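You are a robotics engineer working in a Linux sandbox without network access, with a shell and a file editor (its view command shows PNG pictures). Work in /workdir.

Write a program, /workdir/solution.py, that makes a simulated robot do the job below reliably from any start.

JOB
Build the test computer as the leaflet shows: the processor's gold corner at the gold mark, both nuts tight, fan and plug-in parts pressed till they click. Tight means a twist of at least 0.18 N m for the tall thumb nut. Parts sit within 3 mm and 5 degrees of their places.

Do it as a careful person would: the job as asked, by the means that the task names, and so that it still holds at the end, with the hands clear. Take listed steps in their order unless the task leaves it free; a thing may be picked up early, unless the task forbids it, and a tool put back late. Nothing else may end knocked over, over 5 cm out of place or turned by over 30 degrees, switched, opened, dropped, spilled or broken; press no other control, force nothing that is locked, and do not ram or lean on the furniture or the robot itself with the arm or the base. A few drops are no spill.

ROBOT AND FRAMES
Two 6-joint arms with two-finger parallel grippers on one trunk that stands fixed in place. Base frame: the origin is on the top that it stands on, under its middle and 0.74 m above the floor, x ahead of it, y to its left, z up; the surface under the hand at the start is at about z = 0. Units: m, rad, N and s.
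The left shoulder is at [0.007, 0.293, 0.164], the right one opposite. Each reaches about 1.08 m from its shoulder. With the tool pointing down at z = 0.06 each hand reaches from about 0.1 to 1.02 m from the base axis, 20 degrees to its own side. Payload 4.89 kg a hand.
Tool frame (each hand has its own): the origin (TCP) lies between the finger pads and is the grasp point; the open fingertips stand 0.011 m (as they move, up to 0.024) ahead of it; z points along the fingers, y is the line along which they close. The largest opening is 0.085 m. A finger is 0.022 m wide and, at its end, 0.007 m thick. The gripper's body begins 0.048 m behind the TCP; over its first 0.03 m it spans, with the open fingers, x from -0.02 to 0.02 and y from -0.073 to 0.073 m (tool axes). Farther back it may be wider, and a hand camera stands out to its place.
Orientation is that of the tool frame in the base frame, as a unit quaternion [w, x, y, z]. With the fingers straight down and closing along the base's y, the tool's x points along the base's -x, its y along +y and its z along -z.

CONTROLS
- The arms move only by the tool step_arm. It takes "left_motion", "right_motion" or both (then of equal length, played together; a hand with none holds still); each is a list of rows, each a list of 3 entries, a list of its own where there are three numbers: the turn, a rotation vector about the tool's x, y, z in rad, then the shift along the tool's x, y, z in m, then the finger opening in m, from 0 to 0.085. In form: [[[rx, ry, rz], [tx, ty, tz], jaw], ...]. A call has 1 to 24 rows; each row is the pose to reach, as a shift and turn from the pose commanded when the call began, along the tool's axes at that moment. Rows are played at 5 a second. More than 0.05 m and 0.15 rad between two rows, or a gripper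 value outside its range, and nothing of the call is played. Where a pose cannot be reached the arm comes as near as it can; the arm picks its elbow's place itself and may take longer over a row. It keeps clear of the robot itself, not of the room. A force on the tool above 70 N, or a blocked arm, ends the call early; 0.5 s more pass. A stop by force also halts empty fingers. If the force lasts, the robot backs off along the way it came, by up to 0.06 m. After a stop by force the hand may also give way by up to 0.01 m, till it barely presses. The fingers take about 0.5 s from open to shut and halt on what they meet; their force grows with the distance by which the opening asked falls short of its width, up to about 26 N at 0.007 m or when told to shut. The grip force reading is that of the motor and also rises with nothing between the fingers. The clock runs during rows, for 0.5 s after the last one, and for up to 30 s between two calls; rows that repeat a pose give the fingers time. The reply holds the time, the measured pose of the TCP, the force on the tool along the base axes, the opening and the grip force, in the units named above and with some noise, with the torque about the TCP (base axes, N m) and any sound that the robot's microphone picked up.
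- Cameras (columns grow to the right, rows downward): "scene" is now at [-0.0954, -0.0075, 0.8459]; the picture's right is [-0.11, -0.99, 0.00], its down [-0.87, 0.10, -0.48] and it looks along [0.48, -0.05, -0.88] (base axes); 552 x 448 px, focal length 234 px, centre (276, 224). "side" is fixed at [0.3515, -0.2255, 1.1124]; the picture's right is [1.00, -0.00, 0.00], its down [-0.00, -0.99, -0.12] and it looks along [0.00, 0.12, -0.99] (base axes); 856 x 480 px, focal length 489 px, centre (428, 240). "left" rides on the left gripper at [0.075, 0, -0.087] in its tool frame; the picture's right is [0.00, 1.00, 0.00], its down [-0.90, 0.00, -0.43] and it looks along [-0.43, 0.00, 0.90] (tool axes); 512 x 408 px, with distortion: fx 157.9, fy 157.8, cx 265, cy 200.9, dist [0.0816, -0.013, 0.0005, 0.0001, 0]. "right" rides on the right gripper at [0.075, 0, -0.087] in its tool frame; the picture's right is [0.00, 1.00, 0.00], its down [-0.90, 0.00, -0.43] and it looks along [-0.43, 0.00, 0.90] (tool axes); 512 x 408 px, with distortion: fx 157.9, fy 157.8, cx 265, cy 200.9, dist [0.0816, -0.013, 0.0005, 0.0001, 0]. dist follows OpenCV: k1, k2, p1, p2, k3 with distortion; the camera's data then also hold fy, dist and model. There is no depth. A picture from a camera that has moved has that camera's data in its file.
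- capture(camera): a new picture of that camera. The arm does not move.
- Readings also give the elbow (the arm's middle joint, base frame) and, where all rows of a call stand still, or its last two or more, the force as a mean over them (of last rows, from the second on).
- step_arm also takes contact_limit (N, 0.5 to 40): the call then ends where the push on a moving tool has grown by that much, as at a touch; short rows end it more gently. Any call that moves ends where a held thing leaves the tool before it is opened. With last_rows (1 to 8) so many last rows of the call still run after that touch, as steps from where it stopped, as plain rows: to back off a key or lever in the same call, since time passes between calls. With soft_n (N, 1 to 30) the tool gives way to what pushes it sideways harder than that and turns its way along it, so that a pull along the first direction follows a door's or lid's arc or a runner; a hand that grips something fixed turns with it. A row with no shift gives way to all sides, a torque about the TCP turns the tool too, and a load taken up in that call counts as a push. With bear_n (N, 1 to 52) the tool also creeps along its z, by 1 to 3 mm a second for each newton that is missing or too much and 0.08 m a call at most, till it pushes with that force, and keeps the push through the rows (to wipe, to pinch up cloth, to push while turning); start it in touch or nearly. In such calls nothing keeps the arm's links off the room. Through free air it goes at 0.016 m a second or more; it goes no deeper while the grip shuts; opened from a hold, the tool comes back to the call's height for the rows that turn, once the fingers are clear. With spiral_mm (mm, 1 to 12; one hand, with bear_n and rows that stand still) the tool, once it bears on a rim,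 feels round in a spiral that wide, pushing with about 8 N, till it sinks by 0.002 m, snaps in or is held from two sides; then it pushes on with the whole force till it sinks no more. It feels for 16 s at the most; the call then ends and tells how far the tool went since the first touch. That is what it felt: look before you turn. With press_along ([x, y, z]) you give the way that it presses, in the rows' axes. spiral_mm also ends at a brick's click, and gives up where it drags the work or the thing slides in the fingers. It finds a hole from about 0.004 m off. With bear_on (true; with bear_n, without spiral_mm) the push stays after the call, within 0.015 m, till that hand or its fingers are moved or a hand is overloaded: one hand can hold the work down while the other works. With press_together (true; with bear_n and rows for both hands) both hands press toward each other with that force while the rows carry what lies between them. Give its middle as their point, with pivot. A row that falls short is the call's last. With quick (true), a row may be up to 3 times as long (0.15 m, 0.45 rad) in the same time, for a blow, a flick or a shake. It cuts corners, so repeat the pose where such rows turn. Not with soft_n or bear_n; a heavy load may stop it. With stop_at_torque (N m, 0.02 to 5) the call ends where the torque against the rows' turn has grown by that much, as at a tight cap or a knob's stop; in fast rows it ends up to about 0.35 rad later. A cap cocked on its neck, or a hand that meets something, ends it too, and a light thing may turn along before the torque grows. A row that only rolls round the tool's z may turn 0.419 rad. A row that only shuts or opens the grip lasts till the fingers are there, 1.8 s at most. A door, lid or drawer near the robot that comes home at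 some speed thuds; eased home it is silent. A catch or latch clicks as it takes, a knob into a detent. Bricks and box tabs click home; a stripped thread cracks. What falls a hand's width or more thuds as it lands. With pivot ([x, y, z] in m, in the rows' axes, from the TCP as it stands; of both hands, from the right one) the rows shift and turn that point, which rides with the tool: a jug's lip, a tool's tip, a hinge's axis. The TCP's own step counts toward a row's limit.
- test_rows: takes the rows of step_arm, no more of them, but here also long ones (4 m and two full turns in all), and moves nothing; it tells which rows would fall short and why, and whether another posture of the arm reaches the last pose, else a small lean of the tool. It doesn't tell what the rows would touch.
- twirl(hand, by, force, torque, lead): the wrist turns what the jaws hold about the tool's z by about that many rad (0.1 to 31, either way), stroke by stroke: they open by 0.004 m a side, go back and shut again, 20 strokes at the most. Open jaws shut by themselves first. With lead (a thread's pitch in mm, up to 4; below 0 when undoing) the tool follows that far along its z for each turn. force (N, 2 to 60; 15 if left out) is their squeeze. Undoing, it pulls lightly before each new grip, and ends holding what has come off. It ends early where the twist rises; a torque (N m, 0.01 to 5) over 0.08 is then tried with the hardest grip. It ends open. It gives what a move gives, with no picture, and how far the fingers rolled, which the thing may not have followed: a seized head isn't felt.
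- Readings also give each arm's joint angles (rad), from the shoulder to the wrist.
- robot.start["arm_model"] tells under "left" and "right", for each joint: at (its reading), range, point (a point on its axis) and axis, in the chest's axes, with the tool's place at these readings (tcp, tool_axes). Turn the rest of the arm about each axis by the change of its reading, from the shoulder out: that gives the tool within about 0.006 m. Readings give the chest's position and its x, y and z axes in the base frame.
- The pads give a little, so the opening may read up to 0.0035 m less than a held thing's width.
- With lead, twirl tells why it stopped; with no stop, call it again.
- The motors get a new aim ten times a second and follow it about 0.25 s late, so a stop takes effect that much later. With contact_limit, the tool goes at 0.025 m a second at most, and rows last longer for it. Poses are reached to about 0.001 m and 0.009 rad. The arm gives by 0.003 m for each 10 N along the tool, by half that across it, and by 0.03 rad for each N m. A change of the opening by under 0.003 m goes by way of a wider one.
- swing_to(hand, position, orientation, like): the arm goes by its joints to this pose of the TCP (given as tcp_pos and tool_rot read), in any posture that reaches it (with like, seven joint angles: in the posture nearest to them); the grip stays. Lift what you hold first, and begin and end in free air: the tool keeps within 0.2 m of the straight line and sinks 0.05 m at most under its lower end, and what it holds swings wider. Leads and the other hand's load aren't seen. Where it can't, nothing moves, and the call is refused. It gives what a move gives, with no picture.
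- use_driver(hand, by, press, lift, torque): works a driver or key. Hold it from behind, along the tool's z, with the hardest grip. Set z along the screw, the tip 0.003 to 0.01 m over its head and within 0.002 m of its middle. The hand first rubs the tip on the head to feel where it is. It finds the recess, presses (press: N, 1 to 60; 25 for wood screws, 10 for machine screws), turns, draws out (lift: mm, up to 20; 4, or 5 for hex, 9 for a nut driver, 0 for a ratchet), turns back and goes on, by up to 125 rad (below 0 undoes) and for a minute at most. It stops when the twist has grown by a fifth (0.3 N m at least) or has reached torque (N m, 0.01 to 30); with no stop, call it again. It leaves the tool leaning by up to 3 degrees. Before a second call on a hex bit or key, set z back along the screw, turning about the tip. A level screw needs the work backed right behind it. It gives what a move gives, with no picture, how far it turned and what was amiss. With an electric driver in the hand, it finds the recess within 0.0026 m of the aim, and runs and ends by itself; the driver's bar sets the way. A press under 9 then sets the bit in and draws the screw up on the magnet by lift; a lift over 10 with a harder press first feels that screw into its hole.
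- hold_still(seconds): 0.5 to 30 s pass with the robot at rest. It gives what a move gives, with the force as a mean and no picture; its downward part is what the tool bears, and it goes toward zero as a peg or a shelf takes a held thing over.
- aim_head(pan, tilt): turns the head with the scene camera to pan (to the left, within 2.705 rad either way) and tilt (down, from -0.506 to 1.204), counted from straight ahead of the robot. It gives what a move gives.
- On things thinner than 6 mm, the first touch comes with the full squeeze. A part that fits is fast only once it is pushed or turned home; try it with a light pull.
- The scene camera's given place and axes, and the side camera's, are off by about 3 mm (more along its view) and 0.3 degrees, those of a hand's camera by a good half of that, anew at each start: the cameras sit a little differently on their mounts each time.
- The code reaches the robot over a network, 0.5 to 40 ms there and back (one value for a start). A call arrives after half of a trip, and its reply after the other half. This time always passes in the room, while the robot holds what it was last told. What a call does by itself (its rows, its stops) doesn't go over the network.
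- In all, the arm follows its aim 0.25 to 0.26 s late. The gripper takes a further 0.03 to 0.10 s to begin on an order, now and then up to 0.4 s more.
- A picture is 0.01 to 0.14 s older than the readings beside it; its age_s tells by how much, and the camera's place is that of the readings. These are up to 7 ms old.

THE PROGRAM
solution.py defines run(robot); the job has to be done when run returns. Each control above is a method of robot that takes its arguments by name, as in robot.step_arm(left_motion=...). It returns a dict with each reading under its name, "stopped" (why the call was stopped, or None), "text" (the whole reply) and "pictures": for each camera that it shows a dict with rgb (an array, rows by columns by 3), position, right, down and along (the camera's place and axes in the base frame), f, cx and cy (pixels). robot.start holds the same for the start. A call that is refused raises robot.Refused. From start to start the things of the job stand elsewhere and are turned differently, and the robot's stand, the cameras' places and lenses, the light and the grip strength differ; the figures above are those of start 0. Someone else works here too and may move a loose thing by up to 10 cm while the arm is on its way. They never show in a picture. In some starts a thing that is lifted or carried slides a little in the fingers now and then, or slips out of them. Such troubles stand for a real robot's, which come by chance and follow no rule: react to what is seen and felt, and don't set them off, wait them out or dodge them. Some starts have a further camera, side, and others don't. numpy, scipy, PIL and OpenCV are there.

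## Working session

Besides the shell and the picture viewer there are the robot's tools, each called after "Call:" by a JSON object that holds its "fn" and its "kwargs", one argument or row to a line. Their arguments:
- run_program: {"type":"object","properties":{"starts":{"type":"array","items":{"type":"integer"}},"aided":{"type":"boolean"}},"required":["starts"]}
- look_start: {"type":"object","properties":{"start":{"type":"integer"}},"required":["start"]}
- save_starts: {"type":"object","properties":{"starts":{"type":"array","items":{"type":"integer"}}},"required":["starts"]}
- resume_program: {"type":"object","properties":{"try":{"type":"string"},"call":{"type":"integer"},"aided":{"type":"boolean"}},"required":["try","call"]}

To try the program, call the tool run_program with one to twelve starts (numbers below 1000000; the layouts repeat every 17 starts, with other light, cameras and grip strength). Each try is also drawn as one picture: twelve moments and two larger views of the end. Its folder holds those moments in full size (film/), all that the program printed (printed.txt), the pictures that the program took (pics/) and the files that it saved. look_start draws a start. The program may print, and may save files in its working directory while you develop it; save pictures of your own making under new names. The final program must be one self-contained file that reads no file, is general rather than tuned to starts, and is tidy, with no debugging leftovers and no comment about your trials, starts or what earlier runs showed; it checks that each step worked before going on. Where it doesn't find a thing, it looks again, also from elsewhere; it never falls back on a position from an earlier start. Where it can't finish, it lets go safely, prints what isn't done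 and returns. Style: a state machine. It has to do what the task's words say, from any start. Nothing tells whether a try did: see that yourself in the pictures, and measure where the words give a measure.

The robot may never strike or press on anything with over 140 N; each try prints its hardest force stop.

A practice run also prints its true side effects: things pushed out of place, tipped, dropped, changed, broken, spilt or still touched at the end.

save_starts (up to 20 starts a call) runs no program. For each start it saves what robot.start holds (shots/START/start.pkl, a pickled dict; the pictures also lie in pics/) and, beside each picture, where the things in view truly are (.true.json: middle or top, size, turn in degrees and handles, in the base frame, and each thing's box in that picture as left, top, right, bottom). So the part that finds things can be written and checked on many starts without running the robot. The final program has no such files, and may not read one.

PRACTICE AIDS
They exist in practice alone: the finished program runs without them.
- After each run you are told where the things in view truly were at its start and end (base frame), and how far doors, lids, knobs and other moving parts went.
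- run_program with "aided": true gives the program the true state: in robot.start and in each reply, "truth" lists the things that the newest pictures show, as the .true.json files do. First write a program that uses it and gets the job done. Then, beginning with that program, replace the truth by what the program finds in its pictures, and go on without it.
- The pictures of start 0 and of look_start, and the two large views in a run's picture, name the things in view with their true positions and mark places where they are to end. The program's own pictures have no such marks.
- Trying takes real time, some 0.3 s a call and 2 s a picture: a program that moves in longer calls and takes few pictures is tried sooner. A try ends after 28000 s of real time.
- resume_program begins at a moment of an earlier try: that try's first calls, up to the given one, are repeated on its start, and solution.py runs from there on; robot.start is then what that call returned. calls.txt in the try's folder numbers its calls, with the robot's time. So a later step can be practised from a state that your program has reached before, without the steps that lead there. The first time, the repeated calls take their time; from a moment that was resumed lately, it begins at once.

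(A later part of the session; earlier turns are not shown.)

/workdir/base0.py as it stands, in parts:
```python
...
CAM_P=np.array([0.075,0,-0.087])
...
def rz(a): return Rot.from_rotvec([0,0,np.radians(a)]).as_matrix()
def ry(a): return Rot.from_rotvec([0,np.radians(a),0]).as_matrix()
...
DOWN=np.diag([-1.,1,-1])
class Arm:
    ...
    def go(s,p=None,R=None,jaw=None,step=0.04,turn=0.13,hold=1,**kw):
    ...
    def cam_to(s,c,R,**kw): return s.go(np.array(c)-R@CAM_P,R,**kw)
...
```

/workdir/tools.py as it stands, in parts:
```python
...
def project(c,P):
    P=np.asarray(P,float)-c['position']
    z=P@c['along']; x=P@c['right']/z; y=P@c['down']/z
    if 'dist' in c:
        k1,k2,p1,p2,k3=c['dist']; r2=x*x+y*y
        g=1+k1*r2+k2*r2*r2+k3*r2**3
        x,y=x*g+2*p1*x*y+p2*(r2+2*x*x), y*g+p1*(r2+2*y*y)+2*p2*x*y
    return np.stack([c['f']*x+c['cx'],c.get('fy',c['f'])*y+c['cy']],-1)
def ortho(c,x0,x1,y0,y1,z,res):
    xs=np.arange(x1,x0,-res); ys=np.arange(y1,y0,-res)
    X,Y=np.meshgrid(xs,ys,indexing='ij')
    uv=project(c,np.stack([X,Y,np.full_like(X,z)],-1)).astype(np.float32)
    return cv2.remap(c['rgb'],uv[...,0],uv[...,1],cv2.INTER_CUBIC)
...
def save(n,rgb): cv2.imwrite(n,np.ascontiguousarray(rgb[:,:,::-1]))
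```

View /workdir/v/a.png

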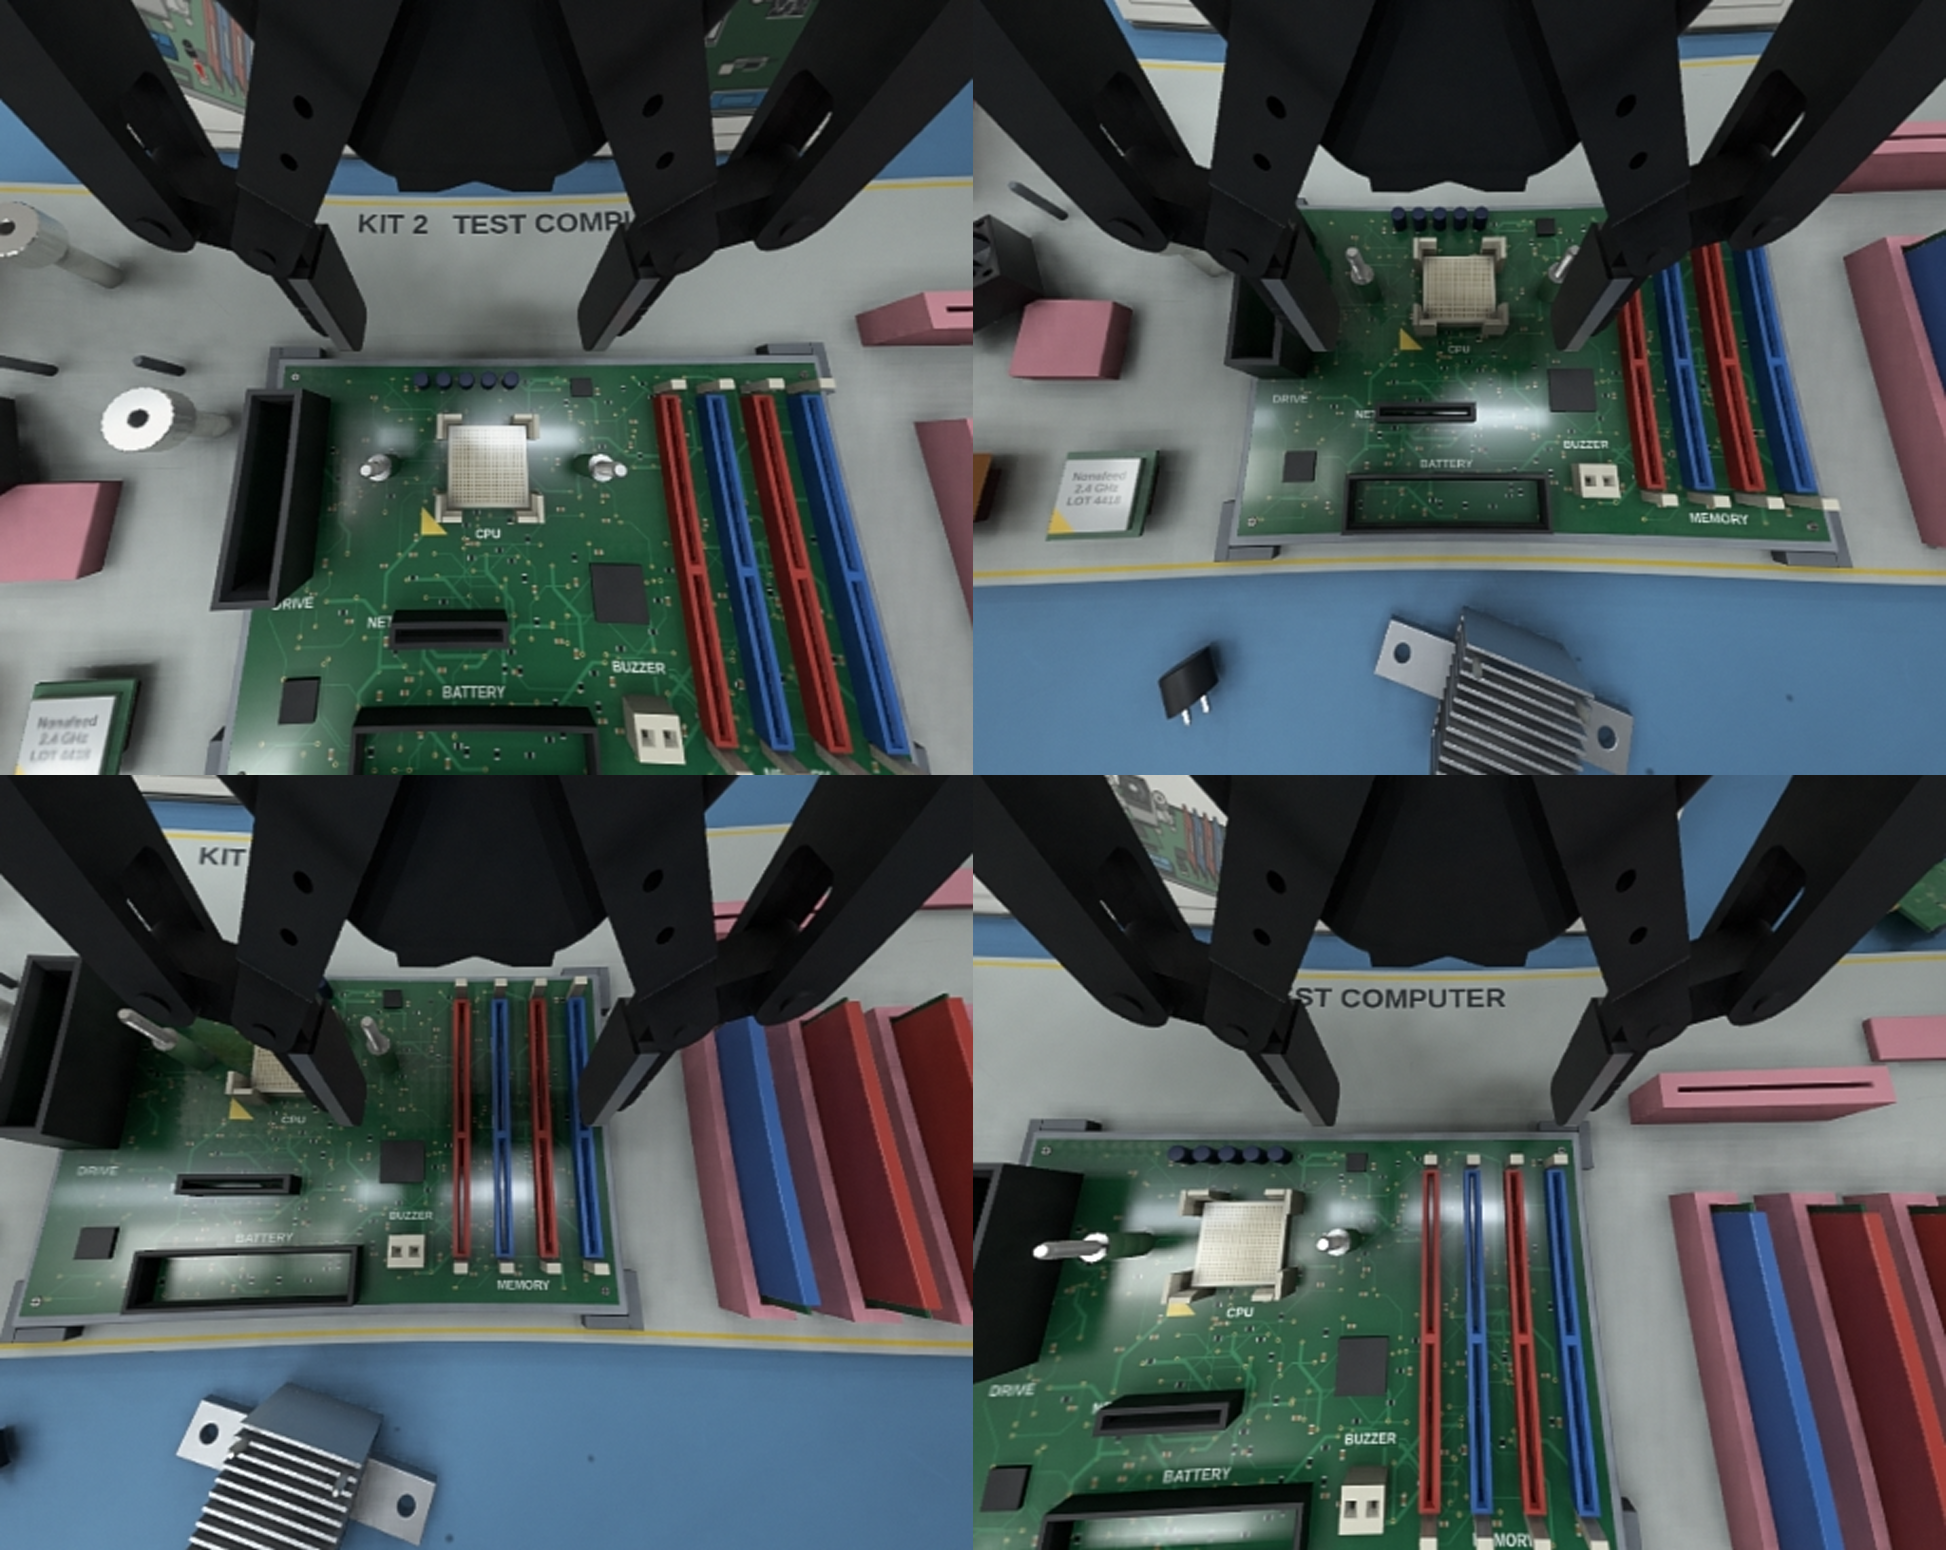

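```bash
cd /workdir; pip list 2>/dev/null | head -40; which gcc g++ cc; cat base0.py > solution.py; cat >> solution.py <<'EOF'
LOG=[]
def snap(A,tag):
    c=A.snap(); LOG.append((tag,A.name,A.p.copy(),A.R.copy(),A.r[A.name+'_opening'],c))
def turn_to(A,yaw):
    cur=getattr(A,'yaw',0)
    n=int(np.ceil(abs(yaw-cur)/170)) 
    for k in range(1,n): A.go(None,rz(cur+(yaw-cur)*k/n)@DOWN,turn=0.14)
    A.yaw=yaw
def look(A,P,yaw,tilt,z,off,tag):
    """tool at yaw, tilt(+: camera side up); fingertip height z; P is off ahead of the camera nadir"""
    R=rz(yaw)@ry(tilt)@DOWN
    cam=np.array([P[0],P[1],0.])-rz(yaw)@[off,0,0]
    tcp=cam-R@CAM_P; tcp[2]=z+0.015
    turn_to(A,yaw)
    A.go(tcp,R,turn=0.14); snap(A,tag)
def run(robot):
    L=Arm(robot,'left'); Rr=Arm(robot,'right')
    L.go([0.40,0.03,0.25])
    for k in range(4): L.go()
    for d in ([1e-3,0,0],[1e-3,0,0],[-1e-3,0,0],[-1e-3,0,0],[0,1e-3,0],[0,1e-3,0],[0,-1e-3,0],[0,-1e-3,0],[0,0,1e-3],[0,0,1e-3],[0,0,-1e-3],[0,0,-1e-3]):
        L.go(L.cp+d)
    L.go([0.35,-0.05,0.15])
    for yaw in (0,90,-90,-170):
        for P in ((.36,-.04),(.28,-.05),(.28,-.14),(.36,-.16)):
            look(L,P,yaw,0,.075,0.01,'bed')
    for yaw in (-90,0,90):
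        look(L,(.33,-.085),yaw,-20,.08,0.12,'bedobl')
    look(L,(.33,-.085),0,20,.12,0.0,'bedtop')
    L.go([0.3,0.1,0.16],DOWN); L.yaw=0
    for P,z,tag in (((.265,.14),.06,'cpu'),((.265,.24),.06,'hold'),((.36,.185),.07,'fan'),((.386,.081),.065,'nut'),((.176,-.074),.06,'cooler'),((.182,.061),.05,'buzzer')):
        L.go([L.cp[0],L.cp[1],.15])
        for yaw in ((-60,-150,-100) if tag in('hold','fan') else (0,-80,80)):
            look(L,P,yaw,0,z,0.02,tag)
    L.go([.3,.1,.2],DOWN); L.yaw=0
    for yaw in (0,70): look(L,(.45,.24),yaw,0,.13,0.05,'disk')
    L.go([.35,.35,.25],DOWN)
    Rr.go([.4,-.35,.2])
    for P,z,tag in (((.315,-.33),.07,'mem'),((.356,-.438),.055,'bat'),((.45,-.33),.06,'cardhold'),((.573,-.411),.05,'card')):
        for yaw in ((0,-80,80) if tag!='card' else (0,-60,-120)):
            look(Rr,P,yaw,0,z,0.02,tag)
    Rr.go([.35,-.3,.2],DOWN)
    # the gripper seen by the other camera
    L.go([.35,.05,.22],DOWN)
    Rv=rz(90)@ry(-45)@DOWN
    Rr.cam_to([.35,-.17,.30],Rv); snap(Rr,'grip'); LOG.append(('L',L.p.copy(),L.R.copy(),0.085))
    for yaw,jaw in ((90,.085),(90,.04),(90,0.),(-90,.02),(0,.06)):
        L.go(None,rz(yaw*.5)@DOWN); L.go(None,rz(yaw)@DOWN,jaw=jaw,hold=4); snap(Rr,'grip'); snap(L,'jaw'); LOG.append(('L',L.p.copy(),L.R.copy(),L.r['left_opening']))
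    pickle.dump(LOG,open('log.pkl','wb'))
EOF
```

```text
which: no gcc in (/usr/local/sbin:/usr/local/bin:/usr/sbin:/usr/bin:/sbin:/bin)
which: no g++ in (/usr/local/sbin:/usr/local/bin:/usr/sbin:/usr/bin:/sbin:/bin)
which: no cc in (/usr/local/sbin:/usr/local/bin:/usr/sbin:/usr/bin:/sbin:/bin)
```

Call:
{"fn": "run_program", "kwargs": {
  "starts": [0],
  "aided": true
}}

```text
start 0: the program ran to its end; ended at 213 s after 157 calls; force stops 0; side effects: none; picture: runs/003_start0/film.png
truly, at the start (base frame, m): salvaged processor middle [0.265, 0.105, 0.02], turned -90.0 degrees; copper block middle [0.265, 0.175, 0.022], turned -90.0 degrees; finned cooler middle [0.176, -0.074, 0.019], turned -108.0 degrees; backup battery middle [0.356, -0.438, 0.019], turned -13.0 degrees; tall thumb nut middle [0.386, 0.081, 0.027], turned -56.0 degrees; tall thumb nut middle [0.467, 0.146, 0.027], turned 148.0 degrees; cooling fan middle [0.367, 0.185, 0.021], turned -54.0 degrees; memory module middle [0.315, -0.314, 0.025], turned -90.0 degrees; memory module middle [0.315, -0.274, 0.025], turned -90.0 degrees; memory module middle [0.315, -0.354, 0.025], turned -90.0 degrees; memory module middle [0.315, -0.394, 0.025], turned -90.0 degrees; network card middle [0.573, -0.411, 0.006], turned 25.0 degrees; buzzer middle [0.182, 0.061, 0.008], turned 117.0 degrees; disk drive middle [0.45, 0.24, 0.058], turned -90.0 degrees; leaflet middle [0.65, -0.057, 0.133], turned -91.0 degrees; computer kitting board middle [0.375, -0.085, 0.016], turned -90.0 degrees
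truly, at the end (base frame, m): salvaged processor middle [0.265, 0.105, 0.02], turned -90.0 degrees; copper block middle [0.265, 0.175, 0.022], turned -90.0 degrees; finned cooler middle [0.176, -0.074, 0.019], turned -108.0 degrees; backup battery middle [0.384, -0.428, 0.019], turned -12.0 degrees; tall thumb nut middle [0.386, 0.081, 0.027], turned -56.0 degrees; tall thumb nut middle [0.467, 0.146, 0.027], turned 149.0 degrees; cooling fan middle [0.367, 0.185, 0.021], turned -54.0 degrees; memory module middle [0.315, -0.314, 0.025], turned -90.0 degrees; memory module middle [0.315, -0.274, 0.025], turned -90.0 degrees; memory module middle [0.315, -0.354, 0.025], turned -90.0 degrees; memory module middle [0.315, -0.394, 0.025], turned -90.0 degrees; network card middle [0.573, -0.411, 0.006], turned 25.0 degrees; buzzer middle [0.182, 0.061, 0.008], turned 117.0 degrees; disk drive middle [0.45, 0.24, 0.058], turned -90.0 degrees; computer test bed middle [0.33, -0.085, 0.031], turned -90.0 degrees; computer kitting board middle [0.375, -0.085, 0.016], turned -90.0 degrees
 11 t 136.3 real 2.1 err [ 0.4 -1.  -0.9] [-0.11  0.23  0.  ] None []
go right 7 t 138.3 real 1.5 err [-0.1 -0.3 -1.2] [0. 0. 0.] None []
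go right 5 t 139.8 real 1.2 err [ 0.2  0.3 -0.4] [0. 0. 0.] None []
snap real 1.1 None
go right 11 t 142.6 real 2.1 err [ 0.05 -0.14 -0.1 ] [-0.07 -0.09  0.14] None []
snap real 1.2 None
go right 21 t 147.3 real 4.0 err [ 0.15 -0.26  0.9 ] [0.   0.   0.18] None []
snap real 1.0 None
go right 11 t 150.1 real 1.7 err [-0.6 -0.7  0.7] [ 0.11  0.   -0.11] None []
snap real 1.2 None
go right 11 t 152.8 real 2.1 err [ 0.05 -0.54  0.2 ] [ 0.01 -0.16 -0.02] None []
snap real 0.9 None
go right 21 t 157.6 real 4.0 err [-0.35 -0.76  0.3 ] [0.09 0.07 0.02] None []
snap real 0.9 None
go right 11 t 160.4 real 2.0 err [ 0.2  0.4 -0.2] [ 0.23  0.   -0.11] None []
snap real 1.2 None
go right 11 t 163.1 real 1.9 err [-0.35 -0.24 -0.4 ] [ 0.09 -0.07 -0.02] None []
snap real 1.0 None
go right 21 t 167.9 real 3.8 err [-0.35  0.64  0.1 ] [-0.01 -0.16  0.1 ] None []
snap real 1.0 None
go right 11 t 170.7 real 2.3 err [-0.7 -0.7 -0.1] [-0.23 -0.11 -0.23] None []
snap real 1.2 None
go right 9 t 173.0 real 2.0 err [-0.8   0.23  0.2 ] [-0.02 -0.26  0.1 ] None []
snap real 0.9 None
go right 9 t 175.4 real 2.0 err [-0.2  -0.07 -0.4 ] [ 0.06 -0.1  -0.1 ] None []
snap real 0.9 None
go right 18 t 179.5 real 3.8 err [ 0.8  0.2 -1.9] [-0.11 -0.11  0.  ] None []
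go left 9 t 181.9 real 1.8 err [-0.3  0.8 -2.3] [0.   0.   0.11] None []
go right 15 t 185.4 real 3.6 err [ 0.7  -0.95  0.49] [ 0.05 -0.12 -0.14] None []
snap real 1.5 None
go left 8 t 187.6 real 1.6 err [-0.2  0.5 -0.5] [0.   0.   0.13] None []
go left 11 t 190.3 real 1.7 err [ 0.2 -0.6  0. ] [ 0.    0.   -0.16] None []
snap real 1.0 None
snap real 0.7 None
go left 8 t 192.5 real 1.1 err [ 0.2 -0.6 -0.2] [0.   0.   0.03] None []
go left 11 t 195.2 real 2.3 err [-0.1 -0.6 -0.5] [0. 0. 0.] None []
snap real 1.0 None
snap real 0.7 None
go left 8 t 197.4 real 1.7 err [ 0.7 -0.2 -0.6] [-0.11 -0.04  0.03] None []
go left 11 t 200.1 real 2.5 err [ 0.1 -0.2  0.6] [-0.08 -0.08 -0.16] None []
snap real 1.1 None
snap real 0.8 None
go left 20 t 204.7 real 3.6 err [ 0.1 -0.4 -0.4] [ 0.11 -0.04 -0.03] None []
go left 11 t 207.4 real 2.5 err [ 0.1 -0.6 -0.6] [-0.16 -0.    0.16] None []
snap real 1.1 None
snap real 0.8 None
go left 14 t 210.8 real 2.3 err [ 0.2 -0.1  0. ] [ 0.23 -0.11 -0.11] None []
go left 5 t 212.7 real 1.2 err [ 0.2 -0.1  0. ] [ 0.23 -0.11 -0.11] None []
snap real 1.0 None
snap real 0.7 None
```

```bash
cd /workdir; sed -n 2,22p runs/003_start0/printed.txt; ls runs/003_start0; cat >> tools.py <<'EOF'
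def crop(c,P,half,size,up=None):
    """virtual pinhole view toward P, spanning +-half metres at P's distance"""
    P=np.array(P,float); d=P-c['position']; dist=np.linalg.norm(d); d/=dist
    up=-np.array(c['down'])*-1 if up is None else np.array(up,float)
    r=np.cross(d,up); r/=np.linalg.norm(r); dn=np.cross(d,r)
    g=np.linspace(-half,half,size); U,V=np.meshgrid(g,g)
    uv=project(c,P+U[...,None]*r+V[...,None]*dn).astype(np.float32)
    return cv2.remap(c['rgb'],uv[...,0],uv[...,1],cv2.INTER_CUBIC)
def grid(ims,n):
    ims=list(ims)
    while len(ims)%n: ims.append(ims[0]*0)
    return np.vstack([np.hstack(ims[i:i+n]) for i in range(0,len(ims),n)])
def gam(im,g=0.7): return (255*(im/255.)**g).astype(np.uint8)
EOF
python3 -c "
from tools import *
L=pickle.load(open('runs/003_start0/log.pkl','rb'))
W=dict(fan=(.367,.185,.021,.045),nut=(.386,.081,.027,.03),cooler=(.176,-.074,.019,.06),buzzer=(.182,.061,.008,.02),card=(.573,-.411,.006,.055),bat=(.384,-.428,.019,.055))
ims=[]
for t in W:
    for l in L:
        if l[0]==t: ims.append(gam(crop(l[5],W[t][:3],W[t][3],320)))
save('v/a.png',grid(ims,6))
save('v/b.png',grid([gam(l[5]['rgb'][::-1,::-1],.6) for l in L if l[0]=='grip'],3))
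"
```

```text
go left 2 t 2.9 real 0.8 err [ 0.8 -0.2  0. ] [0. 0. 0.] None []
go left 2 t 3.8 real 0.7 err [ 0.8 -0.2  0. ] [0. 0. 0.] None []
go left 2 t 4.8 real 0.7 err [ 0.8 -0.2  0. ] [0. 0. 0.] None []
go left 2 t 5.7 real 0.7 err [ 0.8 -0.2  0. ] [0. 0. 0.] None []
go left 2 t 6.6 real 1.3 err [-0.2 -0.2  0. ] [0. 0. 0.] None []
go left 2 t 7.6 real 0.9 err [ 0.1 -0.2  0. ] [0. 0. 0.] None []
go left 2 t 8.5 real 0.7 err [-0.2 -0.2 -0.1] [0. 0. 0.] None []
go left 2 t 9.4 real 0.7 err [0.1 0.2 0. ] [0. 0. 0.] None []
go left 2 t 10.4 real 0.6 err [ 0.2 -0.8  0. ] [0. 0. 0.] None []
go left 2 t 11.3 real 0.7 err [ 0.2  0.1 -0.1] [0. 0. 0.] None []
go left 2 t 12.2 real 1.1 err [ 0.2  0.  -0.2] [0. 0. 0.] None []
go left 2 t 13.2 real 0.8 err [-0.2 -0.1  0.1] [0. 0. 0.] None []
go left 2 t 14.1 real 0.9 err [0.  0.1 0. ] [0. 0. 0.] None []
go left 2 t 15.0 real 0.8 err [ 0.1  0.1 -0.1] [0. 0. 0.] None []
go left 2 t 15.9 real 0.8 err [ 0.1  0.1 -0.2] [0. 0. 0.] None []
go left 2 t 16.9 real 0.8 err [ 0.   0.  -0.2] [0. 0. 0.] None []
go left 5 t 18.4 real 1.9 err [ 1.  -1.2  0.4] [0. 0. 0.] None []
go left 4 t 19.7 real 1.2 err [ 0.6 -1.6  0.4] [0.   0.11 0.  ] None []
snap real 1.1 None
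go left 4 t 21.1 real 1.2 err [-0.3  0.1  0.6] [0. 0. 0.] None []
snap real 1.0 None
calls.txt
film
film.png
log.pkl
pics
printed.txt
solution.py
```

View /workdir/v/a.png

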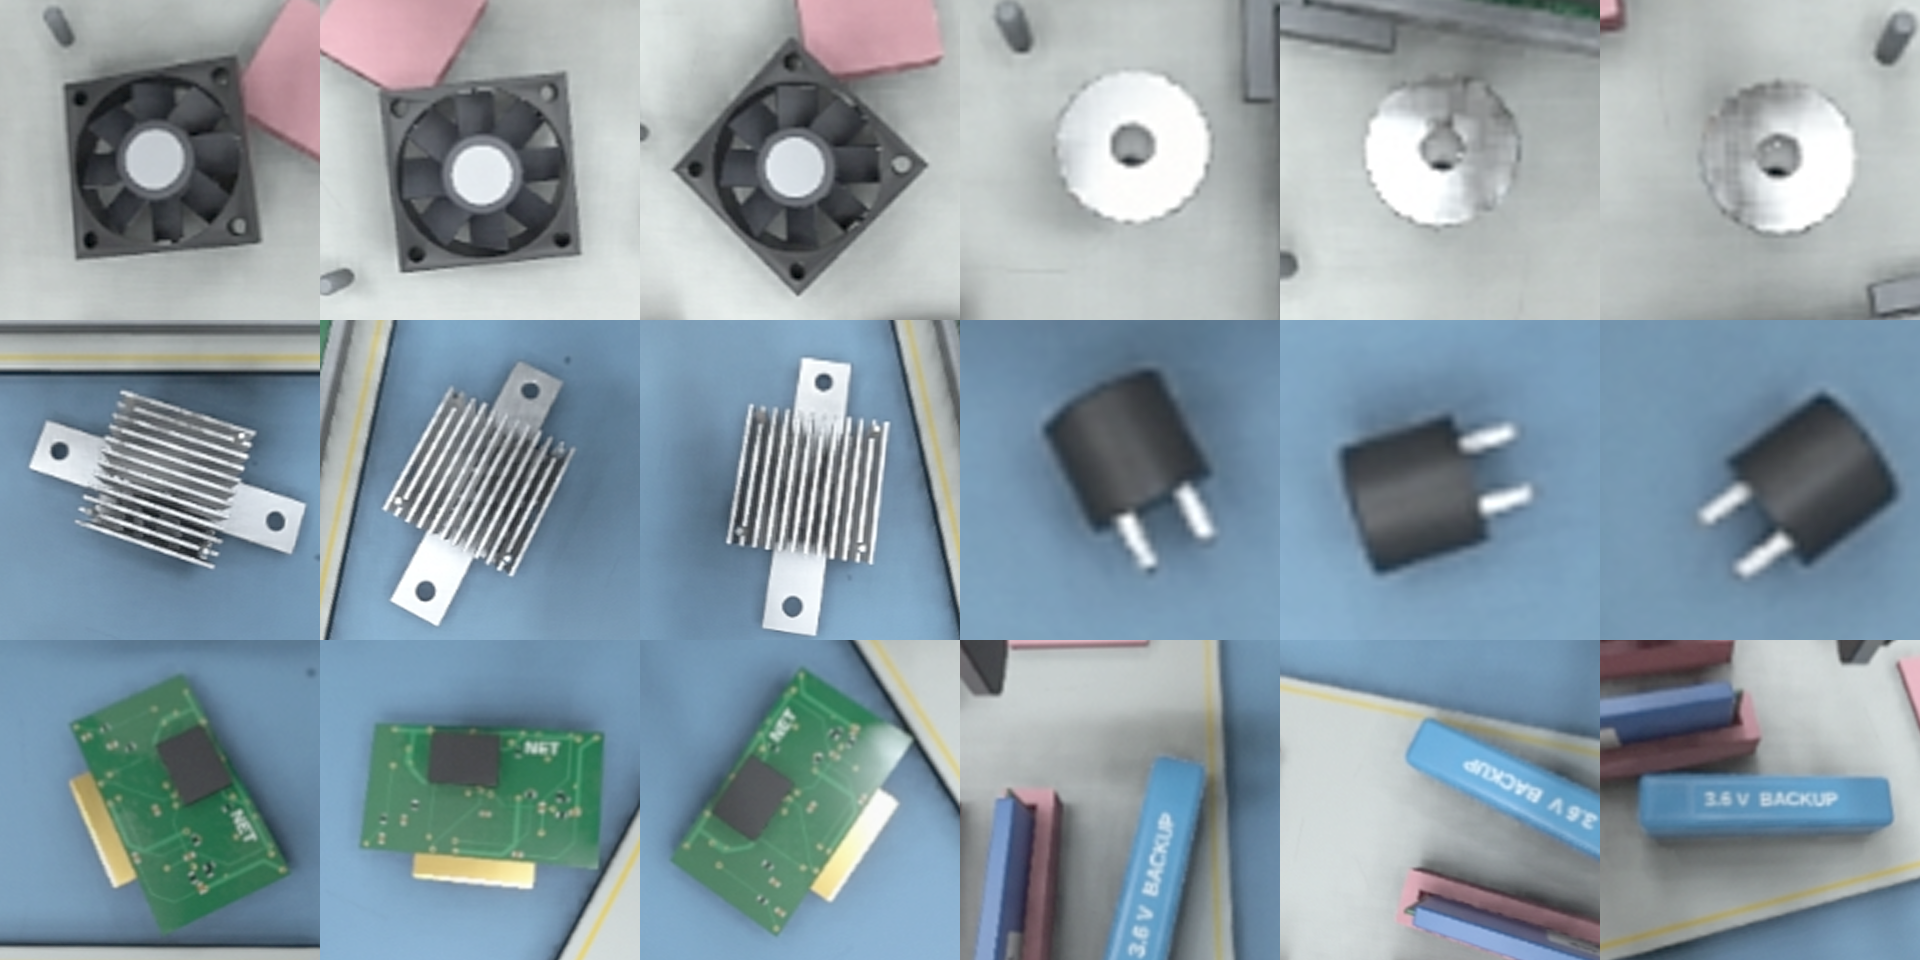

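View /workdir/v/b.png

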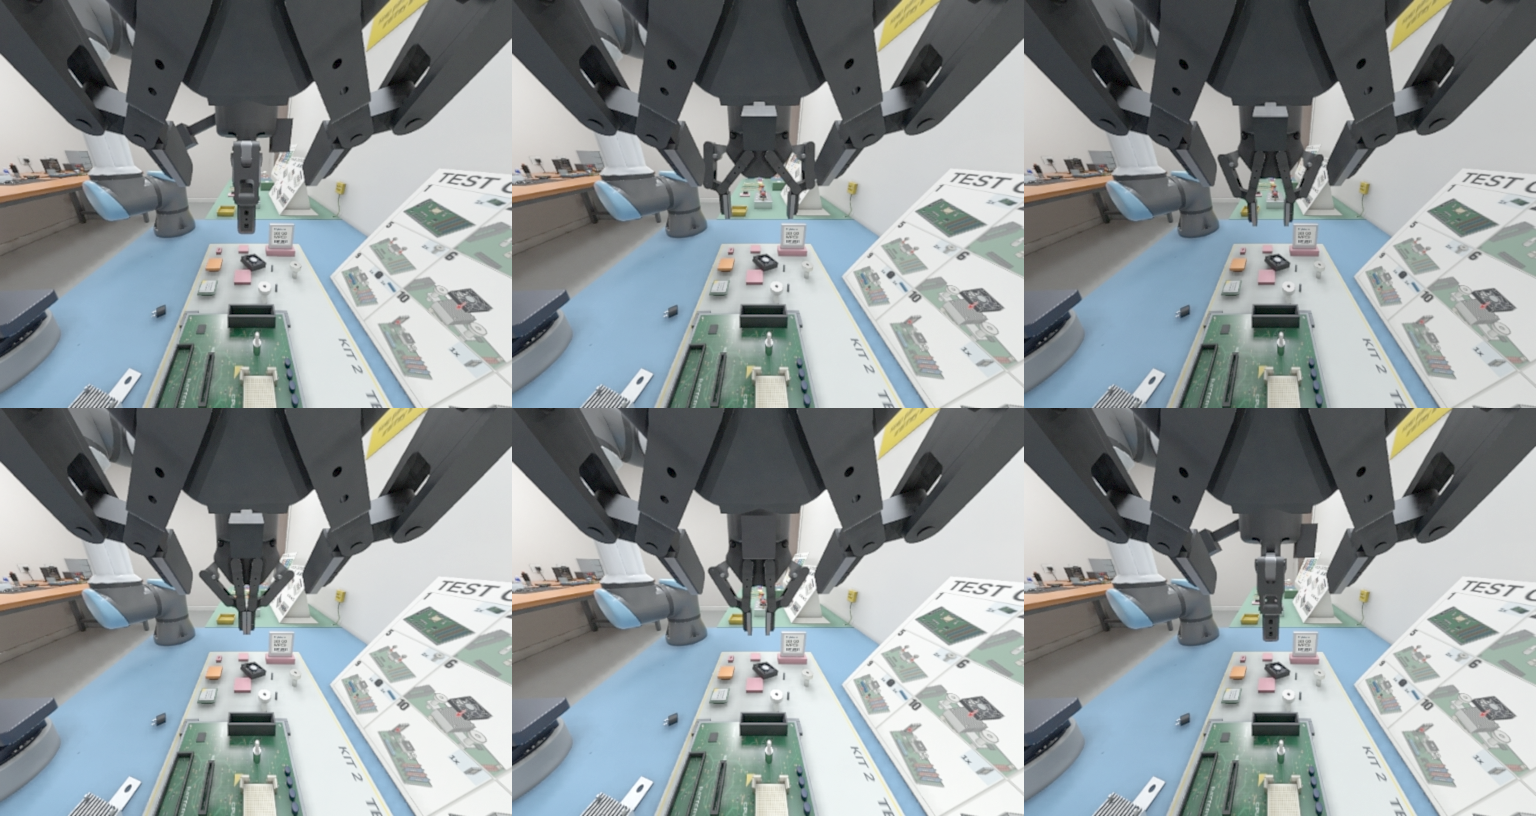

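```bash
cd /workdir; cat > ba.py <<'EOF'
from tools import *
from scipy.spatial.transform import Rotation as Rot
from scipy.optimize import least_squares
L=pickle.load(open('runs/003_start0/log.pkl','rb'))
V=[l for l in L if l[0]!='L']
for h in ('left','right'):
    d=np.array([l[3].T@(l[5]['position']-l[2]) for l in V if l[1]==h]); a=np.array([Rot.from_matrix(l[3].T@np.array([l[5]['right'],l[5]['down'],l[5]['along']]).T).as_rotvec() for l in V if l[1]==h])
    print(h,d.mean(0)*1e3,d.std(0)*1e3,np.degrees(a.mean(0)),np.degrees(a.std(0)), Rot.from_rotvec(a.mean(0)).as_matrix().round(4))
def rays(c,uv):
    K=np.array([[c['f'],0,c['cx']],[0,c['fy'],c['cy']],[0,0,1]])
    n=cv2.undistortPointsIter(uv.reshape(-1,1,2).astype(float),K,c['dist'],None,None,(3,50,1e-9)).reshape(-1,2)
    return np.c_[n,np.ones(len(n))]
def RR(c): return np.array([c['right'],c['down'],c['along']]).T
sift=cv2.SIFT_create(contrastThreshold=0.02)
out={}
for h,box in (('left',(.2,.55,-.25,.25)),('right',(.2,.6,-.5,-.1))):
    W=[l[5] for l in V if l[1]==h and l[0] not in('grip','jaw')]
    F=[]
    for c in W:
        res=.0005; im=ortho(c,*box,.014,res); g=cv2.cvtColor(im,cv2.COLOR_RGB2GRAY)
        k,d=sift.detectAndCompute(g,None)
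        if d is None: F.append(None); continue
        p=np.array([q.pt for q in k])-0.25; P=np.c_[box[1]-p[:,1]*res,box[3]-p[:,0]*res,np.full(len(p),.014)]
        uv=project(c,P); ok=(uv[:,0]>5)&(uv[:,0]<507)&(uv[:,1]>5)&(uv[:,1]<215)&(np.array([q.size for q in k])<14)&(np.linalg.norm(P-c['position'],axis=1)<.24)
        F.append((P[ok],d[ok],rays(c,uv[ok])) if ok.sum()>3 else None)
    M=[]
    for i in range(len(W)):
        for j in range(i):
            if F[i] is None or F[j] is None: continue
            D=np.linalg.norm(F[i][1][:,None]-F[j][1][None],axis=2); D[np.linalg.norm(F[i][0][:,None]-F[j][0][None],axis=2)>.012]=1e4
            b=D.argmin(1); s=np.sort(D,1)
            for a in np.nonzero((s[:,0]<200)&(s[:,0]<.7*s[:,1]))[0]: M.append((i,j,F[i][2][a],F[j][2][b[a]],F[i][0][a]))
    I=np.array([m[0] for m in M]);J=np.array([m[1] for m in M]);A=np.array([m[2] for m in M]);B=np.array([m[3] for m in M])
    Rs=np.array([RR(c) for c in W]); Ps=np.array([c['position'] for c in W])
    def res(x):
        dR=Rot.from_rotvec(x[3:6]).as_matrix(); R=Rs@dR; P=Ps+Rs@x[:3]
        a=np.einsum('nij,nj->ni',R[I],A); b=np.einsum('nij,nj->ni',R[J],B); n=np.cross(a,b); 
        return 1e3*np.einsum('ni,ni->n',P[I]-P[J],n)/np.linalg.norm(n,axis=1)
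    r=least_squares(res,np.zeros(6),loss='cauchy',f_scale=.3,x_scale=1e-3)
    e=res(r.x); cov=np.linalg.inv(r.jac.T@r.jac)*np.median(abs(e))**2*2.2
    print(h,len(M),'med',np.median(abs(res(r.x*0))),np.median(abs(e)),r.x[:3]*1e3,np.degrees(r.x[3:]),np.sqrt(np.diag(cov))*1e3)
    R=Rs@Rot.from_rotvec(r.x[3:6]).as_matrix(); P=Ps+Rs@r.x[:3]
    a=np.einsum('nij,nj->ni',R[I],A); b=np.einsum('nij,nj->ni',R[J],B); n=np.cross(a,b)
    t=np.einsum('ni,ni->n',np.cross(P[J]-P[I],b),n)/np.einsum('ni,ni->n',n,n); X=P[I]+t[:,None]*a
    g=(abs(e)<.3)&(np.linalg.norm(n,axis=1)>.3); hh,ed=np.histogram(X[g,2]*1e3,np.arange(0,30,.5)); print([(float(a),int(b)) for a,b in zip(ed,hh) if b>g.sum()/60])
    out[h]=r.x
pickle.dump(out,open('cal0.pkl','wb'))
EOF
time python3 ba.py
```

```text
left [ 74.85627083  -0.0916978  -87.33229111] [0.89483307 1.10135152 0.19883827] [-20.01292536 -19.99793558  88.36062398] [0.07668162 0.09029006 0.04258308] [[ 3.000e-04 -9.025e-01 -4.307e-01]
 [ 1.000e+00  2.000e-04  2.000e-04]
 [-1.000e-04 -4.307e-01  9.025e-01]]
right [ 74.86498751  -0.42221814 -87.68000595] [0.54149707 0.70925393 0.1686789 ] [-20.0104467  -20.0307275   88.34252302] [0.07004207 0.08283483 0.04775103] [[ 5.000e-04 -9.024e-01 -4.310e-01]
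 [ 1.000e+00  6.000e-04 -1.000e-04]
 [ 3.000e-04 -4.310e-01  9.024e-01]]
left 12714 med 2.612944294508891 0.20437725993345113 [1.7043557  1.73678108 0.39373719] [-0.01090482 -0.03086875  0.10233604] [0.01667743 0.04326765 0.05904166 0.20099625 0.0789187  0.05322873]
[(19.0, 236), (19.5, 1241), (20.0, 2567), (20.5, 783), (21.0, 123), (22.5, 118)]
right 383 med 1.4331915544863487 0.2821023834035874 [ 0.41299105  6.05281356 -9.02070602] [-0.14217188  0.26280347 -0.01809171] [ 0.15560044  5.38665839 11.21823379  2.6331058   0.94204546  0.66472742]
[(15.5, 2), (16.5, 2), (17.0, 3), (17.5, 2), (19.0, 3), (19.5, 3), (20.0, 6), (20.5, 3), (21.0, 3), (21.5, 7), (22.0, 10), (22.5, 7), (23.0, 3), (23.5, 3), (29.0, 3)]/workdir/tools.py:19: RuntimeWarning: overflow encountered in cast
  uv=project(c,np.stack([X,Y,np.full_like(X,z)],-1)).astype(np.float32)

real	3m49.358s
user	2m16.760s
sys	1m33.374s
```

```bash
cd /workdir; python3 -c "
from tools import *
from scipy.spatial.transform import Rotation as Rot
np.set_printoptions(precision=2,suppress=True,linewidth=150)
L=pickle.load(open('runs/003_start0/log.pkl','rb'))
V=[l for l in L if l[0]!='L']
for l in V:
    c=l[5]; d=c['position']-l[2]-l[3]@[.075,0,-.0875]
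    print(l[0],l[1],l[2],'yaw %.0f'%np.degrees(np.arctan2(-l[3][1,0],-l[3][0,0])),'base',d*1e3,'tool',l[3].T@d*1e3,c['age_s'])
"
```

```text
bed left [ 0.43 -0.04  0.09] yaw -0 base [ 1.02 -0.7  -0.35] tool [-1.03 -0.7   0.35] 0.041
bed left [ 0.34 -0.05  0.09] yaw -0 base [ 0.9 -0.5 -0.3] tool [-0.9 -0.5  0.3] 0.031
bed left [ 0.34 -0.14  0.09] yaw -0 base [ 1.1 -0.7 -0.2] tool [-1.1 -0.7  0.2] 0.031
bed left [ 0.43 -0.16  0.09] yaw -0 base [ 1.12 -0.7  -0.05] tool [-1.12 -0.7   0.05] 0.021
bed left [0.36 0.02 0.09] yaw 90 base [ 1.32 -0.88 -0.29] tool [ 0.88 -1.32  0.29] 0.03
bed left [0.28 0.01 0.09] yaw 90 base [ 1.23 -0.98 -0.09] tool [ 0.97 -1.23  0.09] 0.03
bed left [ 0.28 -0.07  0.09] yaw 90 base [ 1.11 -0.75 -0.29] tool [ 0.75 -1.11  0.29] 0.053
bed left [ 0.36 -0.09  0.09] yaw 90 base [ 1.41 -0.65  0.01] tool [ 0.65 -1.41 -0.01] 0.053
bed left [ 0.36 -0.1   0.09] yaw -90 base [ 1.25 -0.55 -0.31] tool [-0.55  1.25  0.31] 0.04
bed left [ 0.28 -0.11  0.09] yaw -90 base [ 1.18 -0.78 -0.31] tool [-0.78  1.18  0.3 ] 0.04
bed left [ 0.28 -0.2   0.09] yaw -90 base [ 1.25 -0.65 -0.01] tool [-0.65  1.25  0.01] 0.03
bed left [ 0.36 -0.22  0.09] yaw -90 base [ 1.15 -0.65 -0.41] tool [-0.65  1.15  0.41] 0.053
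bed left [ 0.3  -0.05  0.09] yaw -170 base [ 1.62 -0.64 -0.26] tool [1.48 0.9  0.27] 0.026
bed left [ 0.22 -0.06  0.09] yaw -170 base [ 1.65 -0.68 -0.16] tool [1.5  0.96 0.17] 0.05
bed left [ 0.22 -0.15  0.09] yaw -170 base [ 1.53 -0.61 -0.27] tool [1.4  0.86 0.28] 0.049
bed left [ 0.3  -0.17  0.09] yaw -170 base [ 1.16 -0.29 -0.23] tool [1.09 0.48 0.22] 0.039
bedobl left [ 0.33 -0.07  0.1 ] yaw -90 base [ 1.2  -0.75  0.01] tool [-0.7   1.2   0.25] 0.047
bedobl left [ 0.31 -0.08  0.1 ] yaw 0 base [ 1.24 -0.72 -0.31] tool [-1.06 -0.72  0.71] 0.023
bedobl left [ 0.33 -0.1   0.1 ] yaw 90 base [ 1.36 -0.58 -0.15] tool [ 0.59 -1.36 -0.05] 0.021
bedtop left [ 0.37 -0.08  0.13] yaw 0 base [ 1.2  -0.78  0.08] tool [-1.1  -0.78 -0.48] 0.031
cpu left [0.32 0.14 0.08] yaw 0 base [ 0.85 -0.68  0.1 ] tool [-0.85 -0.68 -0.1 ] 0.037
cpu left [0.27 0.09 0.07] yaw -80 base [ 0.89 -0.42 -0.2 ] tool [-0.56  0.8   0.2 ] 0.044
cpu left [0.28 0.19 0.07] yaw 80 base [ 1.35 -0.89 -0.38] tool [ 0.64 -1.48  0.38] 0.05
hold left [0.29 0.19 0.07] yaw -60 base [ 1.3  -0.77  0.12] tool [-1.31  0.74 -0.12] 0.033
hold left [0.22 0.21 0.07] yaw -150 base [ 1.35 -0.68 -0.11] tool [0.83 1.27 0.1 ] 0.032
hold left [0.26 0.19 0.08] yaw -100 base [ 1.26 -0.54 -0.28] tool [-0.32  1.33  0.28] 0.036
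fan left [0.39 0.14 0.08] yaw -60 base [ 1.32 -0.26 -0.2 ] tool [-0.88  1.02  0.2 ] 0.03
fan left [0.31 0.16 0.08] yaw -150 base [ 1.33 -0.6  -0.12] tool [0.85 1.18 0.12] 0.038
fan left [0.35 0.13 0.09] yaw -100 base [ 1.13 -0.42 -0.31] tool [-0.21  1.19  0.32] 0.022
nut left [0.44 0.08 0.08] yaw -0 base [ 1.17 -0.6  -0.05] tool [-1.17 -0.6   0.05] 0.034
nut left [0.39 0.03 0.08] yaw -80 base [ 1.43 -0.58  0.02] tool [-0.82  1.31 -0.01] 0.031
nut left [0.39 0.14 0.08] yaw 80 base [ 1.22 -0.69 -0.19] tool [ 0.47 -1.32  0.19] 0.047
cooler left [ 0.23 -0.08  0.07] yaw 0 base [ 1.07 -0.65  0.05] tool [-1.07 -0.65 -0.05] 0.046
cooler left [ 0.18 -0.13  0.08] yaw -80 base [ 1.42 -0.58 -0.23] tool [-0.81  1.3   0.22] 0.052
cooler left [ 0.19 -0.02  0.07] yaw 80 base [ 1.67 -0.78 -0.31] tool [ 0.48 -1.78  0.31] 0.046
buzzer left [0.24 0.06 0.07] yaw 0 base [ 1.32 -0.85 -0.15] tool [-1.32 -0.86  0.15] 0.034
buzzer left [0.19 0.01 0.07] yaw -80 base [ 1.09 -0.56 -0.01] tool [-0.75  0.98  0.01] 0.041
buzzer left [0.19 0.11 0.06] yaw 80 base [ 1.17 -0.84 -0.11] tool [ 0.63 -1.29  0.11] 0.034
disk left [0.47 0.24 0.14] yaw -0 base [ 1.1 -0.8 -0.1] tool [-1.1 -0.8  0.1] 0.048
disk left [0.46 0.26 0.14] yaw 70 base [ 1.09 -0.64 -0.39] tool [ 0.23 -1.24  0.39] 0.044
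mem right [ 0.37 -0.33  0.08] yaw -0 base [ 0.9 -0.7  0. ] tool [-0.9 -0.7 -0. ] 0.023
mem right [ 0.32 -0.38  0.08] yaw -80 base [ 0.74 -0.44  0.12] tool [-0.56  0.65 -0.11] 0.04
mem right [ 0.32 -0.28  0.09] yaw 80 base [ 0.79 -0.5   0.3 ] tool [ 0.36 -0.86 -0.3 ] 0.023
bat right [ 0.41 -0.44  0.07] yaw -0 base [ 1.   -0.68  0.1 ] tool [-1.   -0.67 -0.1 ] 0.02
bat right [ 0.37 -0.49  0.07] yaw -80 base [ 0.74 -0.44  0.12] tool [-0.57  0.65 -0.12] 0.027
bat right [ 0.37 -0.38  0.07] yaw 80 base [ 1.08 -0.7  -0.  ] tool [ 0.5  -1.19  0.  ] 0.033
cardhold right [ 0.51 -0.33  0.07] yaw -0 base [ 0.7 -0.6  0.2] tool [-0.7 -0.6 -0.2] 0.05
cardhold right [ 0.46 -0.38  0.07] yaw -80 base [ 0.71  0.07 -0.1 ] tool [-0.06  0.71  0.1 ] 0.033
cardhold right [ 0.46 -0.28  0.08] yaw 80 base [ 0.75 -0.74 -0.08] tool [ 0.6  -0.86  0.08] 0.039
card right [ 0.63 -0.41  0.06] yaw -0 base [ 0.97 -0.75  0.05] tool [-0.98 -0.75 -0.05] 0.023
card right [ 0.6  -0.46  0.07] yaw -60 base [ 0.8  -0.31  0.09] tool [-0.67  0.54 -0.08] 0.051
card right [ 0.55 -0.46  0.06] yaw -120 base [ 0.74 -0.6   0.17] tool [-0.15  0.94 -0.17] 0.023
grip right [ 0.35 -0.06  0.29] yaw 90 base [ 0.99 -0.39  0.15] tool [ 0.16 -0.99 -0.38] 0.034
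grip right [ 0.35 -0.06  0.29] yaw 90 base [ 0.89 -0.49  0.05] tool [ 0.31 -0.89 -0.38] 0.025
jaw left [0.35 0.05 0.22] yaw 90 base [ 1.71 -0.8   0.1 ] tool [ 0.8  -1.71 -0.1 ] 0.049
grip right [ 0.35 -0.06  0.29] yaw 90 base [ 0.89 -0.49  0.05] tool [ 0.31 -0.89 -0.38] 0.025
jaw left [0.35 0.05 0.22] yaw 90 base [ 1.1 -0.7 -0. ] tool [ 0.7 -1.1  0. ] 0.026
grip right [ 0.35 -0.06  0.29] yaw 90 base [ 0.89 -0.49  0.05] tool [ 0.31 -0.89 -0.38] 0.049
jaw left [0.35 0.05 0.22] yaw 90 base [ 1.24 -1.02 -0.51] tool [ 1.02 -1.24  0.51] 0.05
grip right [ 0.35 -0.06  0.29] yaw 90 base [ 0.89 -0.49  0.05] tool [ 0.31 -0.89 -0.38] 0.028
jaw left [0.35 0.05 0.22] yaw -90 base [ 1.41 -0.55  0.01] tool [-0.55  1.41 -0.01] 0.029
grip right [ 0.35 -0.06  0.29] yaw 90 base [ 0.89 -0.49  0.05] tool [ 0.31 -0.89 -0.38] 0.03
jaw left [0.35 0.05 0.22] yaw -0 base [ 1.08 -0.6  -0.35] tool [-1.08 -0.6   0.35] 0.031
```

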